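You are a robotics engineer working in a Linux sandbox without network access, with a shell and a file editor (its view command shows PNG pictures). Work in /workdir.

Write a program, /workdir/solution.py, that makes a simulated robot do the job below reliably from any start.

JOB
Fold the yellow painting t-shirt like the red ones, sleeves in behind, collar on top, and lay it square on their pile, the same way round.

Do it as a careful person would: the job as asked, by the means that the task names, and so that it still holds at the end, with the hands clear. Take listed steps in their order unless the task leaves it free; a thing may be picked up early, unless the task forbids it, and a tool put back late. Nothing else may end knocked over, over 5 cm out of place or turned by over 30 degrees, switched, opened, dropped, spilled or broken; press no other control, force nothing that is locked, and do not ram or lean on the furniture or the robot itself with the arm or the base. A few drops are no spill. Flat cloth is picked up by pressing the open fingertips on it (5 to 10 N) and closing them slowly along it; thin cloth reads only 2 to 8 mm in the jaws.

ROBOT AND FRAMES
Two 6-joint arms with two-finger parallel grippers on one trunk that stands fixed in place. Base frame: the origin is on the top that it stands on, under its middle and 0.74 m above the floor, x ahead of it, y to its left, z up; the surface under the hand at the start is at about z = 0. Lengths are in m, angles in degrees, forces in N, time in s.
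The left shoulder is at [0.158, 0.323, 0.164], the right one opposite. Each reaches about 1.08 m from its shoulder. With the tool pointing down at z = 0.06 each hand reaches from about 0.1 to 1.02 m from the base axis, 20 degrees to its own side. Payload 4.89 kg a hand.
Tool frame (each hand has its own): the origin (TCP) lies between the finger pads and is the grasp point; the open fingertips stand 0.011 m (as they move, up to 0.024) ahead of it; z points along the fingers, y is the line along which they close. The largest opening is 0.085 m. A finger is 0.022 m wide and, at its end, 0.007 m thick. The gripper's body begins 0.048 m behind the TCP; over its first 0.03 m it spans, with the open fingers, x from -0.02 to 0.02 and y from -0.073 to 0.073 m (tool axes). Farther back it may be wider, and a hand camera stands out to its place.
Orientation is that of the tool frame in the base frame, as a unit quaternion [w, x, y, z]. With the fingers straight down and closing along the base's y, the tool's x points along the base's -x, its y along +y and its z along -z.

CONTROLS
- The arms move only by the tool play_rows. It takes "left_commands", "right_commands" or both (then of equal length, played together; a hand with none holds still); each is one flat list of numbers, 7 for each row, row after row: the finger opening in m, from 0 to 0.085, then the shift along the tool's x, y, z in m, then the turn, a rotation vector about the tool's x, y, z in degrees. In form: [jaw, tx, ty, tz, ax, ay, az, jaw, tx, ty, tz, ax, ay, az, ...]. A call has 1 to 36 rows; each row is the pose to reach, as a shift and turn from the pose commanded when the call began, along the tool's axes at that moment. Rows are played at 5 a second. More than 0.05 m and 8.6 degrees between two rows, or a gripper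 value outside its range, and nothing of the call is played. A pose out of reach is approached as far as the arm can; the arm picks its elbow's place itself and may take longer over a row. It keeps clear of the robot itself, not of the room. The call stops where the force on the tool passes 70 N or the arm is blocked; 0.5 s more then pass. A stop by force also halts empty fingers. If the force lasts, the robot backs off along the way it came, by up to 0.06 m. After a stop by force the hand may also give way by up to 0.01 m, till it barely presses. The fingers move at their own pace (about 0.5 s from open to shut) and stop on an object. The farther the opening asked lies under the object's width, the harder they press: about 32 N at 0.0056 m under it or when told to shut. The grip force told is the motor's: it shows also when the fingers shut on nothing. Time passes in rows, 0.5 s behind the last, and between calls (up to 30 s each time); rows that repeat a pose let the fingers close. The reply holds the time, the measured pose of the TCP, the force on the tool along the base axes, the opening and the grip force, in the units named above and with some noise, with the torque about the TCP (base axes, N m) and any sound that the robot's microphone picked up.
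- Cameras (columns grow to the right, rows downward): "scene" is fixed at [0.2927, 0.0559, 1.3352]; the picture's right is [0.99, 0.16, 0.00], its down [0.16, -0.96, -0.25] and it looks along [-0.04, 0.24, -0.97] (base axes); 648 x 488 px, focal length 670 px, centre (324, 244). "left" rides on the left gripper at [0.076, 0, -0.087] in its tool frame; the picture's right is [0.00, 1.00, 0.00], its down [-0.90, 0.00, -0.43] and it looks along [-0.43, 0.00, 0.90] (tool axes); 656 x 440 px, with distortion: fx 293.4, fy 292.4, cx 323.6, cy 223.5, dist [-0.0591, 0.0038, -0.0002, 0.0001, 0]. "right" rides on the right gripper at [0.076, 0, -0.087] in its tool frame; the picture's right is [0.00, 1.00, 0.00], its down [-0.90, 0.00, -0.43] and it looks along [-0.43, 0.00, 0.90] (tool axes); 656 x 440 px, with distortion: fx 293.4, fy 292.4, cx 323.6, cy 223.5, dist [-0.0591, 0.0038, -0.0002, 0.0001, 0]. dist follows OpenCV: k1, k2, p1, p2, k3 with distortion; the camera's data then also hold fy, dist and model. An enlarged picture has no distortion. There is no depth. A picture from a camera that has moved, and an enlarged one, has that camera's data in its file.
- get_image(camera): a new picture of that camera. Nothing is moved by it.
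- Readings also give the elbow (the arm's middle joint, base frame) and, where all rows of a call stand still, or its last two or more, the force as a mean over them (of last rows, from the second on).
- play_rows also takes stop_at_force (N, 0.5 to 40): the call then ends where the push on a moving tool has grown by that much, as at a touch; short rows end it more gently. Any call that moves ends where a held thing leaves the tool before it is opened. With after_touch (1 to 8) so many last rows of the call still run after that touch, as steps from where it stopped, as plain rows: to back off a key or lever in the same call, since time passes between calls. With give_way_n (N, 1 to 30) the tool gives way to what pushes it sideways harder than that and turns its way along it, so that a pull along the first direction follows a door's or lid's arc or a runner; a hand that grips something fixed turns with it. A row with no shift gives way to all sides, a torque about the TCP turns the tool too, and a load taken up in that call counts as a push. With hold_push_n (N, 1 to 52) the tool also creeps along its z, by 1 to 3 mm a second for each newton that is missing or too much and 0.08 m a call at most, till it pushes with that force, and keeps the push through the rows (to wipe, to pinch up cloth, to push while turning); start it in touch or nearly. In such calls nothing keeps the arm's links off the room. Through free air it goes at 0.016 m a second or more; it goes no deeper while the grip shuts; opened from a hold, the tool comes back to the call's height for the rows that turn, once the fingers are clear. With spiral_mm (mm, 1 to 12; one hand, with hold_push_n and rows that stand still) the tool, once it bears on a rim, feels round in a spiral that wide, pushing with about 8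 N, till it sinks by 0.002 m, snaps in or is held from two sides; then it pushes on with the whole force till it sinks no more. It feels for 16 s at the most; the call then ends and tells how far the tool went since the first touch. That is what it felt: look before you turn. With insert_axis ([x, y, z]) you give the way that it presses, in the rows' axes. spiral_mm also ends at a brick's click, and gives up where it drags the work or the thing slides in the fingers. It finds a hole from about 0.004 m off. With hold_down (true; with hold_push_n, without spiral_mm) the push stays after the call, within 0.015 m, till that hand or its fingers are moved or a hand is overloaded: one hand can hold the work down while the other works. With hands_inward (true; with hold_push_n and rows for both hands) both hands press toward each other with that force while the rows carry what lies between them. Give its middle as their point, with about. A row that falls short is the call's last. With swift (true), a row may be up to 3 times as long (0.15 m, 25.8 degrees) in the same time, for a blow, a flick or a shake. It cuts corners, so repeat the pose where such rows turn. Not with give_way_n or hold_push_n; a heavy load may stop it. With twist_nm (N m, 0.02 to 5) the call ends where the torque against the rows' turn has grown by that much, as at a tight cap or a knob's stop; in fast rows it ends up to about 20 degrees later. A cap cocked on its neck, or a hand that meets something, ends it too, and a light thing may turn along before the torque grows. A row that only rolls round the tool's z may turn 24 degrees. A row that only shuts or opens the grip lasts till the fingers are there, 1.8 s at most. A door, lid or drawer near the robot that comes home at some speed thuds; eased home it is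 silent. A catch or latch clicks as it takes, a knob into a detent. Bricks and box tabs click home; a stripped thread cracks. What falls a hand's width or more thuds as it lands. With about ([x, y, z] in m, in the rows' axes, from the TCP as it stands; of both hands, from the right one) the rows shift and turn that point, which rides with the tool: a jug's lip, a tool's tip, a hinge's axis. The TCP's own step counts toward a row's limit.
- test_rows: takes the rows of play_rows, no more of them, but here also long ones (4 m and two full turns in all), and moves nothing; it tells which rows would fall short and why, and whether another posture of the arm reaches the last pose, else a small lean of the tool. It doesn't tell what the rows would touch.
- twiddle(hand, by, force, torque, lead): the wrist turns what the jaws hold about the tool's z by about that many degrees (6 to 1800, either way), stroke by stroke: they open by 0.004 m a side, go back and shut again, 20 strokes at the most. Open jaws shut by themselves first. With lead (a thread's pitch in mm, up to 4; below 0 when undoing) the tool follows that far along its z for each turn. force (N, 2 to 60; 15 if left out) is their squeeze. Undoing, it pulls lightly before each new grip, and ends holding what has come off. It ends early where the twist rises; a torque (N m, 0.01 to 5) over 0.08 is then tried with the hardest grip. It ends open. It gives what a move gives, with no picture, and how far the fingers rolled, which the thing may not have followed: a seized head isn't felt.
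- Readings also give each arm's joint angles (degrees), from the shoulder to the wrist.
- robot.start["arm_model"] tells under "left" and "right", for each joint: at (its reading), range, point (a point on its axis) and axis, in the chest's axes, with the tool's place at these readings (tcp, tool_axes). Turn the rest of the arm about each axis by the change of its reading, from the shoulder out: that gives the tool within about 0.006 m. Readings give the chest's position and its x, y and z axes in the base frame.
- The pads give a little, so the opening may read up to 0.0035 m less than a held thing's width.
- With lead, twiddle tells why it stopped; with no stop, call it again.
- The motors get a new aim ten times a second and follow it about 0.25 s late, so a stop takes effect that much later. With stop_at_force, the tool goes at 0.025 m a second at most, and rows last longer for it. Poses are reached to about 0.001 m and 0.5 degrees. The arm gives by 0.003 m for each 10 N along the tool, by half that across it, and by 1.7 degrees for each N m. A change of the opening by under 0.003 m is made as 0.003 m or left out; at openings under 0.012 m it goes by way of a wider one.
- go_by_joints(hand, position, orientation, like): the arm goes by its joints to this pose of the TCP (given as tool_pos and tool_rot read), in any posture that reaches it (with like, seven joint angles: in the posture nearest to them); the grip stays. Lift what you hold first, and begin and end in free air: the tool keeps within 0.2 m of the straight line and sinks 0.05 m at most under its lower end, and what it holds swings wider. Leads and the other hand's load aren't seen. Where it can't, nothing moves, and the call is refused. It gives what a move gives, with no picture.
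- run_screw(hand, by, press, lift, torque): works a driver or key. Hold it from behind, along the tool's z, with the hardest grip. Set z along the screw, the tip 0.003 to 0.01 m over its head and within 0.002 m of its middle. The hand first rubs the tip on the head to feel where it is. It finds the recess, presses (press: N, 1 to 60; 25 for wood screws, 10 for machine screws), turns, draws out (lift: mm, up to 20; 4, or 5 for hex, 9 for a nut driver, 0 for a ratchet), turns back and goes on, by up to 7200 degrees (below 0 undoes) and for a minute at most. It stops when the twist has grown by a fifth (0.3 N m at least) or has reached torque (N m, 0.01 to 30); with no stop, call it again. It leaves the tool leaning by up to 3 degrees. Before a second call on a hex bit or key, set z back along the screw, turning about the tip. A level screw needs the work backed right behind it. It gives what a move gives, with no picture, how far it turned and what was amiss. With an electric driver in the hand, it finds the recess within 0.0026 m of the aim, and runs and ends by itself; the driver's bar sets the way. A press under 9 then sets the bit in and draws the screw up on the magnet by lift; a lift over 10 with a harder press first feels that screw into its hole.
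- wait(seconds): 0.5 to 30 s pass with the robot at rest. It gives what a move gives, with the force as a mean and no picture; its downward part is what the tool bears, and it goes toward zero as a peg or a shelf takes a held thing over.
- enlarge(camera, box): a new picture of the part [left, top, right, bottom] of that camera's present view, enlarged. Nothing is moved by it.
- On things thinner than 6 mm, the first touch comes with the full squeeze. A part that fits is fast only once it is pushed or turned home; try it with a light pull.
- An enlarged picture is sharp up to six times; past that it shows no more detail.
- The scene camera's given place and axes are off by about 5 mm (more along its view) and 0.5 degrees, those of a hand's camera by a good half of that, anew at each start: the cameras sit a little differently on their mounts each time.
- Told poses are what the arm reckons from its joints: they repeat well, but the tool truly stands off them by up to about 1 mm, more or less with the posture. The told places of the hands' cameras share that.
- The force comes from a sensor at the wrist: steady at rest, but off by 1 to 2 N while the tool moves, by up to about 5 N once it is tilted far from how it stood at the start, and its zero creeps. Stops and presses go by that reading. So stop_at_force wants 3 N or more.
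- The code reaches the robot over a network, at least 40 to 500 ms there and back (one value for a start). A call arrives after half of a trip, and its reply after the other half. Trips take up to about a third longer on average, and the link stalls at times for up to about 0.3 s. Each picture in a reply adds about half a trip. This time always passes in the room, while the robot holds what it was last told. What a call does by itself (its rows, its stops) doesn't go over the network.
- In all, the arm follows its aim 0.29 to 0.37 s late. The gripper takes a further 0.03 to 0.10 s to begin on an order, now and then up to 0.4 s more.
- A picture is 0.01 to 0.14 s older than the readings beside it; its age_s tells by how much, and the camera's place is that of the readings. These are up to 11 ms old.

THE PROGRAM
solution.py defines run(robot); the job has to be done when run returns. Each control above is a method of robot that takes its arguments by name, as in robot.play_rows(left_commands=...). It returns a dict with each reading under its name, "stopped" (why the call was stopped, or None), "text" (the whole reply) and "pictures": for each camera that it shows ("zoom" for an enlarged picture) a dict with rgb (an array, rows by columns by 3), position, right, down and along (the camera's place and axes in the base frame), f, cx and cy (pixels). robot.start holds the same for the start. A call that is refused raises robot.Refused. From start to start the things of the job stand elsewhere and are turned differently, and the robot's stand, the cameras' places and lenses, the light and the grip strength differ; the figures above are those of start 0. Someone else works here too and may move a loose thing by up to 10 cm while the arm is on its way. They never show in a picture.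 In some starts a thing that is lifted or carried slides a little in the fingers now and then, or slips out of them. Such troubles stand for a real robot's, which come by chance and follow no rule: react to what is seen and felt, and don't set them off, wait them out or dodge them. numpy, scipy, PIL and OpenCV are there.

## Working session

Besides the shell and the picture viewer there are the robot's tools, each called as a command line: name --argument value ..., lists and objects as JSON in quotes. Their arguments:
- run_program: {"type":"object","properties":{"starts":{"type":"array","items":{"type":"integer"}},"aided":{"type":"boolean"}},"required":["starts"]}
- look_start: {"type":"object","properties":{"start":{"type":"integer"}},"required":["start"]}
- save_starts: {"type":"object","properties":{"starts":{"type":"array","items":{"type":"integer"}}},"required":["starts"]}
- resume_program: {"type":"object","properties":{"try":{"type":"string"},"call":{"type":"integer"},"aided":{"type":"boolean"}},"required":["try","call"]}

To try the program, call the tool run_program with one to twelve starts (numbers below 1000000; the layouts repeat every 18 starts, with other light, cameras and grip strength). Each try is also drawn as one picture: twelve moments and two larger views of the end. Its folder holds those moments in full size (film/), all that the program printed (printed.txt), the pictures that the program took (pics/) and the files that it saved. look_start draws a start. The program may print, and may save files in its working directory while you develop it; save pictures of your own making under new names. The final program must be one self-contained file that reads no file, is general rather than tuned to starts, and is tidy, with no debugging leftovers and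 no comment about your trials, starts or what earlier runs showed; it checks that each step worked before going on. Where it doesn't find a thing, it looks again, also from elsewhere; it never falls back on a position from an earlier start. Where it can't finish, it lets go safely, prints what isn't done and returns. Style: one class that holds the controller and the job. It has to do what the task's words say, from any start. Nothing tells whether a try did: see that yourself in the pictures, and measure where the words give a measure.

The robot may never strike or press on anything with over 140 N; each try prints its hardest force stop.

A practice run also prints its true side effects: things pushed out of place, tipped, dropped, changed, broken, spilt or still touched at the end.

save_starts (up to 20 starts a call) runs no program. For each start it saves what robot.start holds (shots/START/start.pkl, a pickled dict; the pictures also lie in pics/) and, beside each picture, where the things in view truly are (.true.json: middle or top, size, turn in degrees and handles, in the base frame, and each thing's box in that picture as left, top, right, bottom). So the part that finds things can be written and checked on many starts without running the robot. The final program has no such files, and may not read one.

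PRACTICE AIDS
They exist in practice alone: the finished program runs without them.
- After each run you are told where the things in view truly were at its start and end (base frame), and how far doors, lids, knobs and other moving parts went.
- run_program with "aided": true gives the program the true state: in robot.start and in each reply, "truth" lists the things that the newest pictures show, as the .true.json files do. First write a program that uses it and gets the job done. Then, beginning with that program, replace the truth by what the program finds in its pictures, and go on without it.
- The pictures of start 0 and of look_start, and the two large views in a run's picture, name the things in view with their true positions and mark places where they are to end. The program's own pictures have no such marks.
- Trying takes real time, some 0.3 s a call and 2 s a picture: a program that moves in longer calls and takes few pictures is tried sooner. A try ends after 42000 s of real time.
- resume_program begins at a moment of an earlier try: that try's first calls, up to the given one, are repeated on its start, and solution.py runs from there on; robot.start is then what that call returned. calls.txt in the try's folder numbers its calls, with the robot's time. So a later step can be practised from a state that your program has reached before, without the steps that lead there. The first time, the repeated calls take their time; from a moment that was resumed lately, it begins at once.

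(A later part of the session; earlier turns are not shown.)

run_program --starts '[252,255,256,257,258,259,262,263,264,265,266,267]'

```text
start 252: the program ran to its end; ended at 309 s after 176 calls; force stops 0; side effects: none; picture: runs/048_start252/film.png
truly, at the start (base frame, m): painting t-shirt middle [0.231, 0.147, 0.026], its own corners (two of the hem, then the upper outer ends) [[0.212, 0.146, 0.001], [0.266, 0.107, 0.001], [0.301, 0.082, 0.005], [0.141, 0.188, 0.001]], the middle of its top edge [0.277, 0.042, 0.001], 24% lying open; teal box left front ear middle [0.47, 0.622, 0.002], turned to -0.0 degrees (shut 90.0, open 0.0); teal box left side middle [0.382, 0.622, 0.002], turned to 0.0 degrees (shut 90.0, open 0.0); teal box inner wall middle [0.517, 0.745, 0.002], turned to 0.0 degrees (shut 90.0, open 0.0); teal box wall top middle [0.492, 0.745, 0.002], turned to -0.0 degrees (shut 90.0, open 0.0); teal box front wall middle [0.467, 0.745, 0.002], turned to -0.0 degrees (shut 90.0, open 0.0); teal box middle [0.382, 0.745, 0.002], turned 90.0 degrees; folded red t-shirt middle [0.31, 0.433, 0.031], turned 85.0 degrees; folded red t-shirt middle [0.3, 0.435, 0.01], turned 83.0 degrees; teal box right front ear middle [0.47, 0.868, 0.002], turned to -0.0 degrees (shut 90.0, open 0.0); teal box right side middle [0.382, 0.868, 0.002], turned to 0.0 degrees (shut 90.0, open 0.0)
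truly, at the end (base frame, m): painting t-shirt middle [0.323, 0.434, 0.056], its own corners (two of the hem, then the upper outer ends) [[0.245, 0.412, 0.057], [0.24, 0.478, 0.052], [0.274, 0.393, 0.064], [0.3, 0.481, 0.054]], the middle of its top edge [0.216, 0.447, 0.043], 26% lying open; folded red t-shirt middle [0.314, 0.437, 0.031], turned 83.0 degrees; teal box left side middle [0.382, 0.622, 0.002], turned to 0.0 degrees (shut 90.0, open 0.0); teal box left front ear middle [0.47, 0.622, 0.002], turned to -0.0 degrees (shut 90.0, open 0.0); teal box left back ear middle [0.297, 0.622, 0.002], turned to 0.0 degrees (shut 90.0, open 0.0); teal box left lid wing middle [0.213, 0.632, 0.002], turned to 0.0 degrees (shut 90.0, open 0.0); teal box middle [0.382, 0.745, 0.002], turned 90.0 degrees; teal box front wall middle [0.467, 0.745, 0.002], turned to -0.0 degrees (shut 90.0, open 0.0); teal box wall top middle [0.492, 0.745, 0.002], turned to -0.0 degrees (shut 90.0, open 0.0); teal box inner wall middle [0.517, 0.745, 0.002], turned to 0.0 degrees (shut 90.0, open 0.0); teal box back wall middle [0.296, 0.745, 0.002], turned to -0.0 degrees (shut 90.0, open 0.0); teal box lid middle [0.215, 0.745, 0.002], turned to -0.0 degrees (shut 90.0, open 0.0)
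truly, parts that move: teal box left front ear turns from 90 (shut) to 0 (open) degrees: -0 at the start, -0 to -0 on the way, -0 at the end; teal box left side turns from 90 (shut) to 0 (open) degrees: 0 at the start, 0 to 0 on the way, 0 at the end; teal box inner wall turns from 90 (shut) to 0 (open) degrees: 0 at the start, 0 to 0 on the way, 0 at the end; teal box wall top turns from 90 (shut) to 0 (open) degrees: -0 at the start, -0 to -0 on the way, -0 at the end; teal box front wall turns from 90 (shut) to 0 (open) degrees: -0 at the start, -0 to -0 on the way, -0 at the end; teal box right front ear turns from 90 (shut) to 0 (open) degrees: -0 at the start, -0 to -0 on the way, -0 at the end; teal box right side turns from 90 (shut) to 0 (open) degrees: 0 at the start, 0 to 0 on the way, 0 at the end; teal box left back ear turns from 90 (shut) to 0 (open) degrees: 0 at the start, 0 to 0 on the way, 0 at the end

start 255: the program ran to its end; ended at 303 s after 195 calls; force stops 0; side effects: none; picture: runs/048_start255/film.png
truly, at the start (base frame, m): painting t-shirt middle [0.266, -0.272, 0.026], its own corners (two of the hem, then the upper outer ends) [[0.284, -0.278, 0.001], [0.248, -0.221, 0.001], [0.224, -0.186, 0.005], [0.335, -0.342, 0.001]], the middle of its top edge [0.261, -0.157, 0.001], 24% lying open; folded red t-shirt middle [0.269, -0.588, 0.031], turned -88.0 degrees; folded red t-shirt middle [0.279, -0.584, 0.01], turned -91.0 degrees; teal box left lid wing middle [0.288, -0.782, 0.002], turned to 0.0 degrees (shut 90.0, open 0.0); box leaflet middle [0.529, -0.935, 0.133], turned -90.0 degrees; teal box lid flap middle [0.361, -0.895, 0.002], turned to 0.0 degrees (shut 90.0, open 0.0)
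truly, at the end (base frame, m): painting t-shirt middle [0.247, -0.583, 0.057], its own corners (two of the hem, then the upper outer ends) [[0.341, -0.555, 0.051], [0.323, -0.662, 0.046], [0.264, -0.603, 0.056], [0.304, -0.573, 0.057]], the middle of its top edge [0.358, -0.616, 0.04], 27% lying open; folded red t-shirt middle [0.248, -0.583, 0.031], turned -102.0 degrees; folded red t-shirt middle [0.257, -0.586, 0.01], turned -103.0 degrees
truly, parts that move: teal box left lid wing turns from 90 (shut) to 0 (open) degrees: 0 at the start, 0 to 0 on the way, 0 at the end; teal box lid flap turns from 90 (shut) to 0 (open) degrees: 0 at the start, 0 to 0 on the way, 0 at the end; teal box lid turns from 90 (shut) to 0 (open) degrees: -0 at the start, -0 to -0 on the way, -0 at the end; teal box left back ear turns from 90 (shut) to 0 (open) degrees: 0 at the start, 0 to 0 on the way, 0 at the end; teal box left side turns from 90 (shut) to 0 (open) degrees: 0 at the start, 0 to 0 on the way, 0 at the end; teal box back wall turns from 90 (shut) to 0 (open) degrees: -0 at the start, -0 to -0 on the way, -0 at the end; teal box right lid wing turns from 90 (shut) to 0 (open) degrees: 0 at the start, 0 to 0 on the way, 0 at the end; teal box right back ear turns from 90 (shut) to 0 (open) degrees: 0 at the start, 0 to 0 on the way, 0 at the end

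start 256: the program ran to its end; ended at 236 s after 121 calls; force stops 0; side effects: none; picture: runs/048_start256/film.png
truly, at the start (base frame, m): painting t-shirt middle [0.312, 0.205, 0.026], its own corners (two of the hem, then the upper outer ends) [[0.295, 0.214, 0.001], [0.321, 0.152, 0.001], [0.339, 0.114, 0.005], [0.256, 0.286, 0.001]], the middle of its top edge [0.298, 0.091, 0.001], 24% lying open; folded red t-shirt middle [0.428, 0.465, 0.031], turned 93.0 degrees; teal box left front ear middle [0.47, 0.672, 0.002], turned to -0.0 degrees (shut 90.0, open 0.0); folded red t-shirt middle [0.417, 0.459, 0.01], turned 90.0 degrees; teal box left side middle [0.382, 0.672, 0.002], turned to 0.0 degrees (shut 90.0, open 0.0); teal box left back ear middle [0.297, 0.672, 0.002], turned to 0.0 degrees (shut 90.0, open 0.0); teal box front wall middle [0.468, 0.795, 0.002], turned to -0.0 degrees (shut 90.0, open 0.0); teal box middle [0.382, 0.795, 0.002], turned 90.0 degrees; teal box wall top middle [0.493, 0.795, 0.002], turned to -0.0 degrees (shut 90.0, open 0.0); teal box inner wall middle [0.517, 0.795, 0.002], turned to 0.0 degrees (shut 90.0, open 0.0); teal box left lid wing middle [0.213, 0.682, 0.002], turned to 0.0 degrees (shut 90.0, open 0.0); teal box back wall middle [0.296, 0.795, 0.002], turned to -0.0 degrees (shut 90.0, open 0.0); teal box lid middle [0.216, 0.795, 0.002], turned to -0.0 degrees (shut 90.0, open 0.0)
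truly, at the end (base frame, m): painting t-shirt middle [0.348, 0.026, 0.009], its own corners (two of the hem, then the upper outer ends) [[0.128, 0.025, 0.01], [0.185, 0.036, 0.01], [0.456, 0.014, 0.025], [0.463, 0.068, 0.026]], the middle of its top edge [0.544, 0.008, 0.002], 48% lying open; folded red t-shirt middle [0.417, 0.459, 0.01], turned 90.0 degrees; folded red t-shirt middle [0.428, 0.465, 0.031], turned 93.0 degrees
truly, parts that move: teal box left front ear turns from 90 (shut) to 0 (open) degrees: -0 at the start, -0 to -0 on the way, -0 at the end; teal box left side turns from 90 (shut) to 0 (open) degrees: 0 at the start, 0 to 0 on the way, 0 at the end; teal box left back ear turns from 90 (shut) to 0 (open) degrees: 0 at the start, 0 to 0 on the way, 0 at the end; teal box front wall turns from 90 (shut) to 0 (open) degrees: -0 at the start, -0 to -0 on the way, -0 at the end; teal box wall top turns from 90 (shut) to 0 (open) degrees: -0 at the start, -0 to -0 on the way, -0 at the end; teal box inner wall turns from 90 (shut) to 0 (open) degrees: 0 at the start, 0 to 0 on the way, 0 at the end; teal box left lid wing turns from 90 (shut) to 0 (open) degrees: 0 at the start, 0 to 0 on the way, 0 at the end; teal box back wall turns from 90 (shut) to 0 (open) degrees: -0 at the start, -0 to -0 on the way, -0 at the end
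Starting over: the arms find no way to look at the table.
Starting over: the arms find no way to look at the table.
Starting over: the arms find no way to look at the table.
Starting over: the arms find no way to look at the table.
Starting over: the arms find no way to look at the table.
Starting over: the arms find no way to look at the table.
Starting over: the arms find no way to look at the table.
Starting over: the arms find no way to look at the table.
Starting over: the arms find no way to look at the table.
Starting over: the arms find no way to look at the table.
Not done: the yellow shirt does not lie neatly folded on the pile.

start 257: the program ran to its end; ended at 301 s after 171 calls; force stops 0; side effects: none; picture: runs/048_start257/film.png
truly, at the start (base frame, m): painting t-shirt middle [0.312, 0.192, 0.026], its own corners (two of the hem, then the upper outer ends) [[0.293, 0.194, 0.001], [0.34, 0.146, 0.001], [0.37, 0.117, 0.005], [0.23, 0.247, 0.001]], the middle of its top edge [0.341, 0.08, 0.001], 24% lying open; teal box left front ear middle [0.47, 0.672, 0.002], turned to -0.0 degrees (shut 90.0, open 0.0); teal box left side middle [0.382, 0.672, 0.002], turned to 0.0 degrees (shut 90.0, open 0.0); teal box left back ear middle [0.297, 0.672, 0.002], turned to 0.0 degrees (shut 90.0, open 0.0); teal box front wall middle [0.468, 0.795, 0.002], turned to -0.0 degrees (shut 90.0, open 0.0); teal box wall top middle [0.493, 0.795, 0.002], turned to -0.0 degrees (shut 90.0, open 0.0); teal box middle [0.382, 0.795, 0.002], turned 90.0 degrees; folded red t-shirt middle [0.292, 0.461, 0.031], turned 93.0 degrees; teal box inner wall middle [0.517, 0.795, 0.002], turned to 0.0 degrees (shut 90.0, open 0.0); teal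 box back wall middle [0.296, 0.795, 0.002], turned to -0.0 degrees (shut 90.0, open 0.0); folded red t-shirt middle [0.282, 0.456, 0.01], turned 90.0 degrees; teal box left lid wing middle [0.213, 0.682, 0.002], turned to 0.0 degrees (shut 90.0, open 0.0); teal box lid middle [0.216, 0.795, 0.002], turned to -0.0 degrees (shut 90.0, open 0.0)
truly, at the end (base frame, m): painting t-shirt middle [0.304, 0.465, 0.055], its own corners (two of the hem, then the upper outer ends) [[0.215, 0.433, 0.046], [0.214, 0.515, 0.047], [0.263, 0.414, 0.063], [0.266, 0.509, 0.054]], the middle of its top edge [0.189, 0.476, 0.043], 27% lying open; folded red t-shirt middle [0.29, 0.461, 0.01], turned 90.0 degrees; teal box left side middle [0.382, 0.672, 0.002], turned to 0.0 degrees (shut 90.0, open 0.0); teal box left front ear middle [0.47, 0.672, 0.002], turned to -0.0 degrees (shut 90.0, open 0.0); teal box left back ear middle [0.297, 0.672, 0.002], turned to 0.0 degrees (shut 90.0, open 0.0); teal box left lid wing middle [0.213, 0.682, 0.002], turned to 0.0 degrees (shut 90.0, open 0.0); teal box middle [0.382, 0.795, 0.002], turned 90.0 degrees; teal box front wall middle [0.468, 0.795, 0.002], turned to -0.0 degrees (shut 90.0, open 0.0); teal box wall top middle [0.493, 0.795, 0.002], turned to -0.0 degrees (shut 90.0, open 0.0); teal box inner wall middle [0.517, 0.795, 0.002], turned to 0.0 degrees (shut 90.0, open 0.0)
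truly, parts that move: teal box left front ear turns from 90 (shut) to 0 (open) degrees: -0 at the start, -0 to -0 on the way, -0 at the end; teal box left side turns from 90 (shut) to 0 (open) degrees: 0 at the start, 0 to 0 on the way, 0 at the end; teal box left back ear turns from 90 (shut) to 0 (open) degrees: 0 at the start, 0 to 0 on the way, 0 at the end; teal box front wall turns from 90 (shut) to 0 (open) degrees: -0 at the start, -0 to -0 on the way, -0 at the end; teal box wall top turns from 90 (shut) to 0 (open) degrees: -0 at the start, -0 to -0 on the way, -0 at the end; teal box inner wall turns from 90 (shut) to 0 (open) degrees: 0 at the start, 0 to 0 on the way, 0 at the end; teal box back wall turns from 90 (shut) to 0 (open) degrees: -0 at the start, -0 to -0 on the way, -0 at the end; teal box left lid wing turns from 90 (shut) to 0 (open) degrees: 0 at the start, 0 to 0 on the way, 0 at the end

start 258: the program ran to its end; ended at 327 s after 174 calls; force stops 0; side effects: none; picture: runs/048_start258/film.png
truly, at the start (base frame, m): painting t-shirt middle [0.236, 0.192, 0.026], its own corners (two of the hem, then the upper outer ends) [[0.219, 0.2, 0.001], [0.249, 0.141, 0.001], [0.269, 0.103, 0.005], [0.174, 0.27, 0.001]], the middle of its top edge [0.229, 0.078, 0.001], 24% lying open; teal box left front ear middle [0.47, 0.672, 0.002], turned to -0.0 degrees (shut 90.0, open 0.0); teal box left side middle [0.382, 0.672, 0.002], turned to 0.0 degrees (shut 90.0, open 0.0); teal box inner wall middle [0.517, 0.795, 0.002], turned to 0.0 degrees (shut 90.0, open 0.0); teal box wall top middle [0.493, 0.795, 0.002], turned to -0.0 degrees (shut 90.0, open 0.0); folded red t-shirt middle [0.297, 0.518, 0.031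], turned 111.0 degrees; teal box front wall middle [0.468, 0.795, 0.002], turned to -0.0 degrees (shut 90.0, open 0.0); teal box left back ear middle [0.297, 0.672, 0.002], turned to 0.0 degrees (shut 90.0, open 0.0); folded red t-shirt middle [0.289, 0.51, 0.01], turned 109.0 degrees; teal box middle [0.382, 0.795, 0.002], turned 90.0 degrees; teal box back wall middle [0.296, 0.795, 0.002], turned to -0.0 degrees (shut 90.0, open 0.0); teal box left lid wing middle [0.213, 0.682, 0.002], turned to 0.0 degrees (shut 90.0, open 0.0); teal box right front ear middle [0.47, 0.918, 0.002], turned to -0.0 degrees (shut 90.0, open 0.0); teal box right side middle [0.382, 0.918, 0.002], turned to 0.0 degrees (shut 90.0, open 0.0); teal box lid middle [0.216, 0.795, 0.002], turned to -0.0 degrees (shut 90.0, open 0.0)
truly, at the end (base frame, m): painting t-shirt middle [0.301, 0.521, 0.055], its own corners (two of the hem, then the upper outer ends) [[0.242, 0.448, 0.05], [0.198, 0.528, 0.046], [0.272, 0.455, 0.067], [0.257, 0.541, 0.05]], the middle of its top edge [0.193, 0.486, 0.043], 28% lying open; folded red t-shirt middle [0.291, 0.52, 0.031], turned 110.0 degrees; folded red t-shirt middle [0.283, 0.513, 0.01], turned 109.0 degrees; teal box left side middle [0.382, 0.672, 0.002], turned to 0.0 degrees (shut 90.0, open 0.0); teal box left front ear middle [0.47, 0.672, 0.002], turned to -0.0 degrees (shut 90.0, open 0.0); teal box left back ear middle [0.297, 0.672, 0.002], turned to 0.0 degrees (shut 90.0, open 0.0); teal box left lid wing middle [0.213, 0.682, 0.002], turned to 0.0 degrees (shut 90.0, open 0.0); teal box middle [0.382, 0.795, 0.002], turned 90.0 degrees; teal box front wall middle [0.468, 0.795, 0.002], turned to -0.0 degrees (shut 90.0, open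 0.0); teal box wall top middle [0.493, 0.795, 0.002], turned to -0.0 degrees (shut 90.0, open 0.0); teal box inner wall middle [0.517, 0.795, 0.002], turned to 0.0 degrees (shut 90.0, open 0.0)
truly, parts that move: teal box left front ear turns from 90 (shut) to 0 (open) degrees: -0 at the start, -0 to -0 on the way, -0 at the end; teal box left side turns from 90 (shut) to 0 (open) degrees: 0 at the start, 0 to 0 on the way, 0 at the end; teal box inner wall turns from 90 (shut) to 0 (open) degrees: 0 at the start, 0 to 0 on the way, 0 at the end; teal box wall top turns from 90 (shut) to 0 (open) degrees: -0 at the start, -0 to -0 on the way, -0 at the end; teal box front wall turns from 90 (shut) to 0 (open) degrees: -0 at the start, -0 to -0 on the way, -0 at the end; teal box left back ear turns from 90 (shut) to 0 (open) degrees: 0 at the start, 0 to 0 on the way, 0 at the end; teal box back wall turns from 90 (shut) to 0 (open) degrees: -0 at the start, -0 to -0 on the way, -0 at the end; teal box left lid wing turns from 90 (shut) to 0 (open) degrees: 0 at the start, 0 to 0 on the way, 0 at the end

start 259: the program ran to its end; ended at 352 s after 189 calls; force stops 0; side effects: none; picture: runs/048_start259/film.png
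truly, at the start (base frame, m): painting t-shirt middle [0.275, -0.308, 0.026], its own corners (two of the hem, then the upper outer ends) [[0.293, -0.313, 0.001], [0.256, -0.258, 0.001], [0.232, -0.223, 0.005], [0.345, -0.378, 0.001]], the middle of its top edge [0.269, -0.193, 0.001], 24% lying open; folded red t-shirt middle [0.255, -0.633, 0.031], turned -67.0 degrees; folded red t-shirt middle [0.262, -0.626, 0.01], turned -69.0 degrees; teal box left lid wing middle [0.287, -0.782, 0.002], turned to 0.0 degrees (shut 90.0, open 0.0); box leaflet middle [0.529, -0.935, 0.133], turned -90.0 degrees; teal box lid flap middle [0.361, -0.895, 0.002], turned to 0.0 degrees (shut 90.0, open 0.0); teal box lid middle [0.285, -0.895, 0.002], turned to -0.0 degrees (shut 90.0, open 0.0); teal box back wall middle [0.204, -0.895, 0.002], turned to -0.0 degrees (shut 90.0, open 0.0); teal box left side middle [0.118, -0.772, 0.002], turned to 0.0 degrees (shut 90.0, open 0.0)
truly, at the end (base frame, m): painting t-shirt middle [0.246, -0.635, 0.056], its own corners (two of the hem, then the upper outer ends) [[0.314, -0.556, 0.061], [0.341, -0.653, 0.05], [0.289, -0.651, 0.057], [0.266, -0.622, 0.046]], the middle of its top edge [0.352, -0.595, 0.043], 27% lying open; folded red t-shirt middle [0.265, -0.636, 0.031], turned -70.0 degrees; folded red t-shirt middle [0.262, -0.631, 0.01], turned -70.0 degrees; teal box left lid wing middle [0.287, -0.782, 0.002], turned to 0.0 degrees (shut 90.0, open 0.0)
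truly, parts that move: teal box left lid wing turns from 90 (shut) to 0 (open) degrees: 0 at the start, 0 to 0 on the way, 0 at the end; teal box lid flap turns from 90 (shut) to 0 (open) degrees: 0 at the start, 0 to 0 on the way, 0 at the end; teal box lid turns from 90 (shut) to 0 (open) degrees: -0 at the start, -0 to -0 on the way, -0 at the end; teal box back wall turns from 90 (shut) to 0 (open) degrees: -0 at the start, -0 to -0 on the way, -0 at the end; teal box left side turns from 90 (shut) to 0 (open) degrees: 0 at the start, 0 to 0 on the way, 0 at the end; teal box front wall turns from 90 (shut) to 0 (open) degrees: -0 at the start, -0 to -0 on the way, -0 at the end; teal box left back ear turns from 90 (shut) to 0 (open) degrees: 0 at the start, 0 to 0 on the way, 0 at the end; teal box left front ear turns from 90 (shut) to 0 (open) degrees: -0 at the start, -0 to -0 on the way, -0 at the end

start 262: the program ran to its end; ended at 268 s after 146 calls; force stops 0; side effects: none; picture: runs/048_start262/film.png
truly, at the start (base frame, m): painting t-shirt middle [0.182, 0.187, 0.026], its own corners (two of the hem, then the upper outer ends) [[0.165, 0.195, 0.001], [0.192, 0.134, 0.001], [0.21, 0.096, 0.005], [0.124, 0.267, 0.001]], the middle of its top edge [0.17, 0.072, 0.001], 24% lying open; folded red t-shirt middle [0.313, 0.511, 0.031], turned 66.0 degrees; folded red t-shirt middle [0.303, 0.506, 0.01], turned 63.0 degrees; teal box left front ear middle [0.42, 0.672, 0.002], turned to -0.0 degrees (shut 90.0, open 0.0); teal box left side middle [0.332, 0.672, 0.002], turned to 0.0 degrees (shut 90.0, open 0.0); teal box left back ear middle [0.247, 0.672, 0.002], turned to 0.0 degrees (shut 90.0, open 0.0);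 teal box front wall middle [0.418, 0.795, 0.002], turned to -0.0 degrees (shut 90.0, open 0.0); teal box wall top middle [0.443, 0.795, 0.002], turned to -0.0 degrees (shut 90.0, open 0.0); teal box middle [0.332, 0.795, 0.002], turned 90.0 degrees; teal box inner wall middle [0.467, 0.795, 0.002], turned to 0.0 degrees (shut 90.0, open 0.0); teal box left lid wing middle [0.163, 0.682, 0.002], turned to 0.0 degrees (shut 90.0, open 0.0); teal box back wall middle [0.246, 0.795, 0.002], turned to -0.0 degrees (shut 90.0, open 0.0)
truly, at the end (base frame, m): painting t-shirt middle [0.308, 0.506, 0.055], its own corners (two of the hem, then the upper outer ends) [[0.185, 0.482, 0.047], [0.257, 0.586, 0.045], [0.237, 0.483, 0.061], [0.285, 0.565, 0.052]], the middle of its top edge [0.21, 0.563, 0.043], 28% lying open; folded red t-shirt middle [0.313, 0.51, 0.031], turned 66.0 degrees; folded red t-shirt middle [0.304, 0.506, 0.01], turned 63.0 degrees; teal box left front ear middle [0.42, 0.672, 0.002], turned to -0.0 degrees (shut 90.0, open 0.0); teal box left side middle [0.332, 0.672, 0.002], turned to 0.0 degrees (shut 90.0, open 0.0); teal box left back ear middle [0.247, 0.672, 0.002], turned to 0.0 degrees (shut 90.0, open 0.0); teal box left lid wing middle [0.163, 0.682, 0.002], turned to 0.0 degrees (shut 90.0, open 0.0); teal box front wall middle [0.418, 0.795, 0.002], turned to -0.0 degrees (shut 90.0, open 0.0); teal box wall top middle [0.443, 0.795, 0.002], turned to -0.0 degrees (shut 90.0, open 0.0); teal box inner wall middle [0.467, 0.795, 0.002], turned to 0.0 degrees (shut 90.0, open 0.0); teal box middle [0.332, 0.795, 0.002], turned 90.0 degrees
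truly, parts that move: teal box left front ear turns from 90 (shut) to 0 (open) degrees: -0 at the start, -0 to -0 on the way, -0 at the end; teal box left side turns from 90 (shut) to 0 (open) degrees: 0 at the start, 0 to 0 on the way, 0 at the end; teal box left back ear turns from 90 (shut) to 0 (open) degrees: 0 at the start, 0 to 0 on the way, 0 at the end; teal box front wall turns from 90 (shut) to 0 (open) degrees: -0 at the start, -0 to -0 on the way, -0 at the end; teal box wall top turns from 90 (shut) to 0 (open) degrees: -0 at the start, -0 to -0 on the way, -0 at the end; teal box inner wall turns from 90 (shut) to 0 (open) degrees: 0 at the start, 0 to 0 on the way, 0 at the end; teal box left lid wing turns from 90 (shut) to 0 (open) degrees: 0 at the start, 0 to 0 on the way, 0 at the end; teal box back wall turns from 90 (shut) to 0 (open) degrees: -0 at the start, -0 to -0 on the way, -0 at the end

start 263: the program ran to its end; ended at 417 s after 213 calls; force stops 0; side effects: none; picture: runs/048_start263/film.png
truly, at the start (base frame, m): painting t-shirt middle [0.286, -0.419, 0.026], its own corners (two of the hem, then the upper outer ends) [[0.305, -0.421, 0.001], [0.259, -0.373, 0.001], [0.229, -0.343, 0.005], [0.367, -0.476, 0.001]], the middle of its top edge [0.259, -0.307, 0.001], 24% lying open
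truly, at the end (base frame, m): painting t-shirt middle [0.224, -0.676, 0.057], its own corners (two of the hem, then the upper outer ends) [[0.278, -0.572, 0.054], [0.322, -0.682, 0.049], [0.268, -0.684, 0.062], [0.258, -0.689, 0.054]], the middle of its top edge [0.325, -0.634, 0.043], 26% lying open; folded red t-shirt middle [0.243, -0.671, 0.031], turned -67.0 degrees; folded red t-shirt middle [0.239, -0.671, 0.01], turned -65.0 degrees
truly, parts that move: teal box left lid wing turns from 90 (shut) to 0 (open) degrees: 0 at the start, 0 to 0 on the way, 0 at the end; teal box lid turns from 90 (shut) to 0 (open) degrees: -0 at the start, -0 to -0 on the way, -0 at the end; teal box left back ear turns from 90 (shut) to 0 (open) degrees: 0 at the start, 0 to 0 on the way, 0 at the end; teal box left side turns from 90 (shut) to 0 (open) degrees: 0 at the start, 0 to 0 on the way, 0 at the end; teal box lid flap turns from 90 (shut) to 0 (open) degrees: 0 at the start, 0 to 0 on the way, 0 at the end; teal box left front ear turns from 90 (shut) to 0 (open) degrees: -0 at the start, -0 to -0 on the way, -0 at the end; teal box front wall turns from 90 (shut) to 0 (open) degrees: -0 at the start, -0 to -0 on the way, -0 at the end; teal box wall top turns from 90 (shut) to 0 (open) degrees: -0 at the start, -0 to -0 on the way, -0 at the end

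start 264: the program ran to its end; ended at 283 s after 145 calls; force stops 0; side effects: none; picture: runs/048_start264/film.png
truly, at the start (base frame, m): painting t-shirt middle [0.207, 0.162, 0.026], its own corners (two of the hem, then the upper outer ends) [[0.191, 0.171, 0.001], [0.216, 0.109, 0.001], [0.232, 0.07, 0.005], [0.153, 0.245, 0.001]], the middle of its top edge [0.19, 0.048, 0.001], 24% lying open; folded red t-shirt middle [0.33, 0.444, 0.031], turned 74.0 degrees; folded red t-shirt middle [0.32, 0.443, 0.01], turned 72.0 degrees; teal box left side middle [0.332, 0.622, 0.002], turned to 0.0 degrees (shut 90.0, open 0.0); teal box left front ear middle [0.42, 0.622, 0.002], turned to -0.0 degrees (shut 90.0, open 0.0); teal box left back ear middle [0.247, 0.622, 0.002], turned to 0.0 degrees (shut 90.0, open 0.0); teal box left lid wing middle [0.163, 0.632, 0.002], turned to 0.0 degrees (shut 90.0, open 0.0); teal box middle [0.332, 0.745, 0.002], turned 90.0 degrees; teal box front wall middle [0.417, 0.745, 0.002], turned to -0.0 degrees (shut 90.0, open 0.0); teal box wall top middle [0.442, 0.745, 0.002], turned to -0.0 degrees (shut 90.0, open 0.0); teal box inner wall middle [0.467, 0.745, 0.002], turned to 0.0 degrees (shut 90.0, open 0.0); teal box back wall middle [0.246, 0.745, 0.002], turned to -0.0 degrees (shut 90.0, open 0.0); teal box lid middle [0.165, 0.745, 0.002], turned to -0.0 degrees (shut 90.0, open 0.0)
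truly, at the end (base frame, m): painting t-shirt middle [0.337, 0.436, 0.055], its own corners (two of the hem, then the upper outer ends) [[0.227, 0.419, 0.046], [0.25, 0.488, 0.046], [0.292, 0.393, 0.059], [0.326, 0.496, 0.051]], the middle of its top edge [0.23, 0.462, 0.043], 26% lying open; folded red t-shirt middle [0.33, 0.444, 0.031], turned 74.0 degrees; folded red t-shirt middle [0.32, 0.443, 0.01], turned 72.0 degrees; teal box left front ear middle [0.42, 0.622, 0.002], turned to -0.0 degrees (shut 90.0, open 0.0); teal box left side middle [0.332, 0.622, 0.002], turned to 0.0 degrees (shut 90.0, open 0.0); teal box left back ear middle [0.247, 0.622, 0.002], turned to 0.0 degrees (shut 90.0, open 0.0); teal box front wall middle [0.417, 0.745, 0.002], turned to -0.0 degrees (shut 90.0, open 0.0); teal box wall top middle [0.442, 0.745, 0.002], turned to -0.0 degrees (shut 90.0, open 0.0); teal box inner wall middle [0.467, 0.745, 0.002], turned to 0.0 degrees (shut 90.0, open 0.0); teal box left lid wing middle [0.163, 0.632, 0.002], turned to 0.0 degrees (shut 90.0, open 0.0); teal box middle [0.332, 0.745, 0.002], turned 90.0 degrees; teal box back wall middle [0.246, 0.745, 0.002], turned to -0.0 degrees (shut 90.0, open 0.0)
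truly, parts that move: teal box left side turns from 90 (shut) to 0 (open) degrees: 0 at the start, 0 to 0 on the way, 0 at the end; teal box left front ear turns from 90 (shut) to 0 (open) degrees: -0 at the start, -0 to -0 on the way, -0 at the end; teal box left back ear turns from 90 (shut) to 0 (open) degrees: 0 at the start, 0 to 0 on the way, 0 at the end; teal box left lid wing turns from 90 (shut) to 0 (open) degrees: 0 at the start, 0 to 0 on the way, 0 at the end; teal box front wall turns from 90 (shut) to 0 (open) degrees: -0 at the start, -0 to -0 on the way, -0 at the end; teal box wall top turns from 90 (shut) to 0 (open) degrees: -0 at the start, -0 to -0 on the way, -0 at the end; teal box inner wall turns from 90 (shut) to 0 (open) degrees: 0 at the start, 0 to 0 on the way, 0 at the end; teal box back wall turns from 90 (shut) to 0 (open) degrees: -0 at the start, -0 to -0 on the way, -0 at the end

start 265: the program ran to its end; ended at 325 s after 172 calls; force stops 0; side effects: none; picture: runs/048_start265/film.png
truly, at the start (base frame, m): painting t-shirt middle [0.334, 0.178, 0.026], its own corners (two of the hem, then the upper outer ends) [[0.319, 0.19, 0.001], [0.334, 0.125, 0.001], [0.345, 0.084, 0.005], [0.292, 0.268, 0.001]], the middle of its top edge [0.301, 0.068, 0.001], 24% lying open; folded red t-shirt middle [0.294, 0.497, 0.031], turned 108.0 degrees; folded red t-shirt middle [0.285, 0.486, 0.01], turned 106.0 degrees; teal box left side middle [0.382, 0.672, 0.002], turned to 0.0 degrees (shut 90.0, open 0.0); teal box left back ear middle [0.297, 0.672, 0.002], turned to 0.0 degrees (shut 90.0, open 0.0); teal box left front ear middle [0.47, 0.672, 0.002], turned to -0.0 degrees (shut 90.0, open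 0.0); teal box left lid wing middle [0.213, 0.682, 0.002], turned to 0.0 degrees (shut 90.0, open 0.0); teal box middle [0.382, 0.795, 0.002], turned 90.0 degrees; teal box back wall middle [0.296, 0.795, 0.002], turned to -0.0 degrees (shut 90.0, open 0.0); teal box front wall middle [0.468, 0.795, 0.002], turned to -0.0 degrees (shut 90.0, open 0.0); teal box lid middle [0.216, 0.795, 0.002], turned to -0.0 degrees (shut 90.0, open 0.0); teal box wall top middle [0.493, 0.795, 0.002], turned to -0.0 degrees (shut 90.0, open 0.0); teal box inner wall middle [0.517, 0.795, 0.002], turned to 0.0 degrees (shut 90.0, open 0.0); teal box lid flap middle [0.139, 0.795, 0.002], turned to 0.0 degrees (shut 90.0, open 0.0)
truly, at the end (base frame, m): painting t-shirt middle [0.301, 0.501, 0.055], its own corners (two of the hem, then the upper outer ends) [[0.226, 0.425, 0.047], [0.228, 0.525, 0.062], [0.261, 0.429, 0.065], [0.257, 0.556, 0.059]], the middle of its top edge [0.191, 0.455, 0.043], 27% lying open; folded red t-shirt middle [0.295, 0.502, 0.031], turned 106.0 degrees; folded red t-shirt middle [0.285, 0.493, 0.01], turned 105.0 degrees; teal box left side middle [0.382, 0.672, 0.002], turned to 0.0 degrees (shut 90.0, open 0.0); teal box left front ear middle [0.47, 0.672, 0.002], turned to -0.0 degrees (shut 90.0, open 0.0); teal box left back ear middle [0.297, 0.672, 0.002], turned to 0.0 degrees (shut 90.0, open 0.0); teal box left lid wing middle [0.213, 0.682, 0.002], turned to 0.0 degrees (shut 90.0, open 0.0); teal box middle [0.382, 0.795, 0.002], turned 90.0 degrees; teal box front wall middle [0.468, 0.795, 0.002], turned to -0.0 degrees (shut 90.0, open 0.0); teal box wall top middle [0.493, 0.795, 0.002], turned to -0.0 degrees (shut 90.0, open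 0.0); teal box inner wall middle [0.517, 0.795, 0.002], turned to 0.0 degrees (shut 90.0, open 0.0)
truly, parts that move: teal box left side turns from 90 (shut) to 0 (open) degrees: 0 at the start, 0 to 0 on the way, 0 at the end; teal box left back ear turns from 90 (shut) to 0 (open) degrees: 0 at the start, 0 to 0 on the way, 0 at the end; teal box left front ear turns from 90 (shut) to 0 (open) degrees: -0 at the start, -0 to -0 on the way, -0 at the end; teal box left lid wing turns from 90 (shut) to 0 (open) degrees: 0 at the start, 0 to 0 on the way, 0 at the end; teal box back wall turns from 90 (shut) to 0 (open) degrees: -0 at the start, -0 to -0 on the way, -0 at the end; teal box front wall turns from 90 (shut) to 0 (open) degrees: -0 at the start, -0 to -0 on the way, -0 at the end; teal box lid turns from 90 (shut) to 0 (open) degrees: -0 at the start, -0 to -0 on the way, -0 at the end; teal box wall top turns from 90 (shut) to 0 (open) degrees: -0 at the start, -0 to -0 on the way, -0 at the end

start 266: the program ran to its end; ended at 581 s after 301 calls; force stops 0; side effects: none; picture: runs/048_start266/film.png
truly, at the start (base frame, m): painting t-shirt middle [0.158, 0.15, 0.026], its own corners (two of the hem, then the upper outer ends) [[0.139, 0.151, 0.001], [0.189, 0.107, 0.001], [0.222, 0.079, 0.005], [0.072, 0.199, 0.001]], the middle of its top edge [0.195, 0.041, 0.001], 24% lying open; folded red t-shirt middle [0.324, 0.462, 0.031], turned 117.0 degrees; teal box left front ear middle [0.42, 0.622, 0.002], turned to -0.0 degrees (shut 90.0, open 0.0); folded red t-shirt middle [0.317, 0.457, 0.01], turned 114.0 degrees; teal box left side middle [0.332, 0.622, 0.002], turned to 0.0 degrees (shut 90.0, open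 0.0); teal box inner wall middle [0.467, 0.745, 0.002], turned to 0.0 degrees (shut 90.0, open 0.0); teal box wall top middle [0.442, 0.745, 0.002], turned to -0.0 degrees (shut 90.0, open 0.0); teal box front wall middle [0.417, 0.745, 0.002], turned to -0.0 degrees (shut 90.0, open 0.0); teal box left back ear middle [0.247, 0.622, 0.002], turned to 0.0 degrees (shut 90.0, open 0.0); teal box middle [0.332, 0.745, 0.002], turned 90.0 degrees
truly, at the end (base frame, m): painting t-shirt middle [0.337, 0.467, 0.055], its own corners (two of the hem, then the upper outer ends) [[0.274, 0.377, 0.045], [0.235, 0.477, 0.05], [0.328, 0.391, 0.062], [0.278, 0.512, 0.056]], the middle of its top edge [0.226, 0.433, 0.043], 27% lying open; folded red t-shirt middle [0.324, 0.462, 0.031], turned 117.0 degrees; folded red t-shirt middle [0.317, 0.457, 0.01], turned 114.0 degrees; teal box left front ear middle [0.42, 0.622, 0.002], turned to -0.0 degrees (shut 90.0, open 0.0); teal box left side middle [0.332, 0.622, 0.002], turned to 0.0 degrees (shut 90.0, open 0.0); teal box left back ear middle [0.247, 0.622, 0.002], turned to 0.0 degrees (shut 90.0, open 0.0); teal box front wall middle [0.417, 0.745, 0.002], turned to -0.0 degrees (shut 90.0, open 0.0); teal box wall top middle [0.442, 0.745, 0.002], turned to -0.0 degrees (shut 90.0, open 0.0); teal box inner wall middle [0.467, 0.745, 0.002], turned to 0.0 degrees (shut 90.0, open 0.0); teal box left lid wing middle [0.163, 0.632, 0.002], turned to 0.0 degrees (shut 90.0, open 0.0); teal box middle [0.332, 0.745, 0.002], turned 90.0 degrees; teal box back wall middle [0.246, 0.745, 0.002], turned to -0.0 degrees (shut 90.0, open 0.0)
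truly, parts that move: teal box left front ear turns from 90 (shut) to 0 (open) degrees: -0 at the start, -0 to -0 on the way, -0 at the end; teal box left side turns from 90 (shut) to 0 (open) degrees: 0 at the start, 0 to 0 on the way, 0 at the end; teal box inner wall turns from 90 (shut) to 0 (open) degrees: 0 at the start, 0 to 0 on the way, 0 at the end; teal box wall top turns from 90 (shut) to 0 (open) degrees: -0 at the start, -0 to -0 on the way, -0 at the end; teal box front wall turns from 90 (shut) to 0 (open) degrees: -0 at the start, -0 to -0 on the way, -0 at the end; teal box left back ear turns from 90 (shut) to 0 (open) degrees: 0 at the start, 0 to 0 on the way, 0 at the end; teal box left lid wing turns from 90 (shut) to 0 (open) degrees: 0 at the start, 0 to 0 on the way, 0 at the end; teal box back wall turns from 90 (shut) to 0 (open) degrees: -0 at the start, -0 to -0 on the way, -0 at the end
The shirt does not lie neatly enough on the pile.

start 267: the program ran to its end; ended at 318 s after 186 calls; force stops 0; side effects: none; picture: runs/048_start267/film.png
truly, at the start (base frame, m): painting t-shirt middle [0.316, 0.325, 0.026], its own corners (two of the hem, then the upper outer ends) [[0.299, 0.332, 0.001], [0.331, 0.274, 0.001], [0.352, 0.237, 0.005], [0.252, 0.4, 0.001]], the middle of its top edge [0.314, 0.21, 0.001], 24% lying open; folded red t-shirt middle [0.369, 0.607, 0.031], turned 123.0 degrees; folded red t-shirt middle [0.364, 0.601, 0.01], turned 121.0 degrees; teal box left side middle [0.382, 0.772, 0.002], turned to 0.0 degrees (shut 90.0, open 0.0); teal box left front ear middle [0.47, 0.772, 0.002], turned to -0.0 degrees (shut 90.0, open 0.0); teal box left back ear middle [0.297, 0.772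, 0.002], turned to 0.0 degrees (shut 90.0, open 0.0)
truly, at the end (base frame, m): painting t-shirt middle [0.378, 0.611, 0.054], its own corners (two of the hem, then the upper outer ends) [[0.324, 0.527, 0.05], [0.271, 0.599, 0.046], [0.361, 0.547, 0.062], [0.319, 0.645, 0.056]], the middle of its top edge [0.281, 0.548, 0.043], 28% lying open; folded red t-shirt middle [0.368, 0.605, 0.031], turned 122.0 degrees; folded red t-shirt middle [0.363, 0.603, 0.01], turned 121.0 degrees; teal box left side middle [0.382, 0.772, 0.002], turned to 0.0 degrees (shut 90.0, open 0.0); teal box left front ear middle [0.47, 0.772, 0.002], turned to -0.0 degrees (shut 90.0, open 0.0); teal box left back ear middle [0.297, 0.772, 0.002], turned to 0.0 degrees (shut 90.0, open 0.0)
truly, parts that move: teal box left side turns from 90 (shut) to 0 (open) degrees: 0 at the start, 0 to 0 on the way, 0 at the end; teal box left front ear turns from 90 (shut) to 0 (open) degrees: -0 at the start, -0 to -0 on the way, -0 at the end; teal box left back ear turns from 90 (shut) to 0 (open) degrees: 0 at the start, 0 to 0 on the way, 0 at the end; teal box left lid wing turns from 90 (shut) to 0 (open) degrees: 0 at the start, 0 to 0 on the way, 0 at the end; teal box front wall turns from 90 (shut) to 0 (open) degrees: -0 at the start, -0 to -0 on the way, -0 at the end; teal box wall top turns from 90 (shut) to 0 (open) degrees: -0 at the start, -0 to -0 on the way, -0 at the end; teal box inner wall turns from 90 (shut) to 0 (open) degrees: 0 at the start, 0 to 0 on the way, 0 at the end; teal box back wall turns from 90 (shut) to 0 (open) degrees: -0 at the start, -0 to -0 on the way, -0 at the end
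```

```bash
cd /workdir; ls runs | tail -15; cat runs/048_start256/printed.txt | tail -30; tail -30 runs/048_start256/calls.txt | cut -c1-250
```

```text
045_start245
046_start245
047_start245
048_start252
048_start255
048_start256
048_start257
048_start258
048_start259
048_start262
048_start263
048_start264
048_start265
048_start266
048_start267
Starting over: the arms find no way to look at the table.
Starting over: the arms find no way to look at the table.
Starting over: the arms find no way to look at the table.
Starting over: the arms find no way to look at the table.
Starting over: the arms find no way to look at the table.
Starting over: the arms find no way to look at the table.
Starting over: the arms find no way to look at the table.
Starting over: the arms find no way to look at the table.
Starting over: the arms find no way to look at the table.
Starting over: the arms find no way to look at the table.
Not done: the yellow shirt does not lie neatly folded on the pile.
92 161.5 s test_rows
93 167.6 s play_rows
94 167.6 s get_image
95 168.9 s play_rows
96 171.3 s play_rows
97 173.3 s play_rows
98 175.3 s play_rows
99 177.2 s play_rows
100 177.3 s test_rows
101 183.4 s play_rows
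102 184.4 s wait
103 184.5 s get_image
104 184.6 s test_rows
105 190.5 s play_rows
106 190.6 s get_image
107 191.5 s play_rows
108 193.8 s play_rows
109 195.7 s play_rows
110 198.4 s play_rows
111 200.2 s play_rows
112 203.8 s play_rows
113 207.4 s play_rows
114 211.0 s play_rows
115 214.7 s play_rows
116 218.3 s play_rows
117 221.9 s play_rows
118 225.5 s play_rows
119 229.1 s play_rows
120 232.8 s play_rows
121 236.5 s play_rows
```

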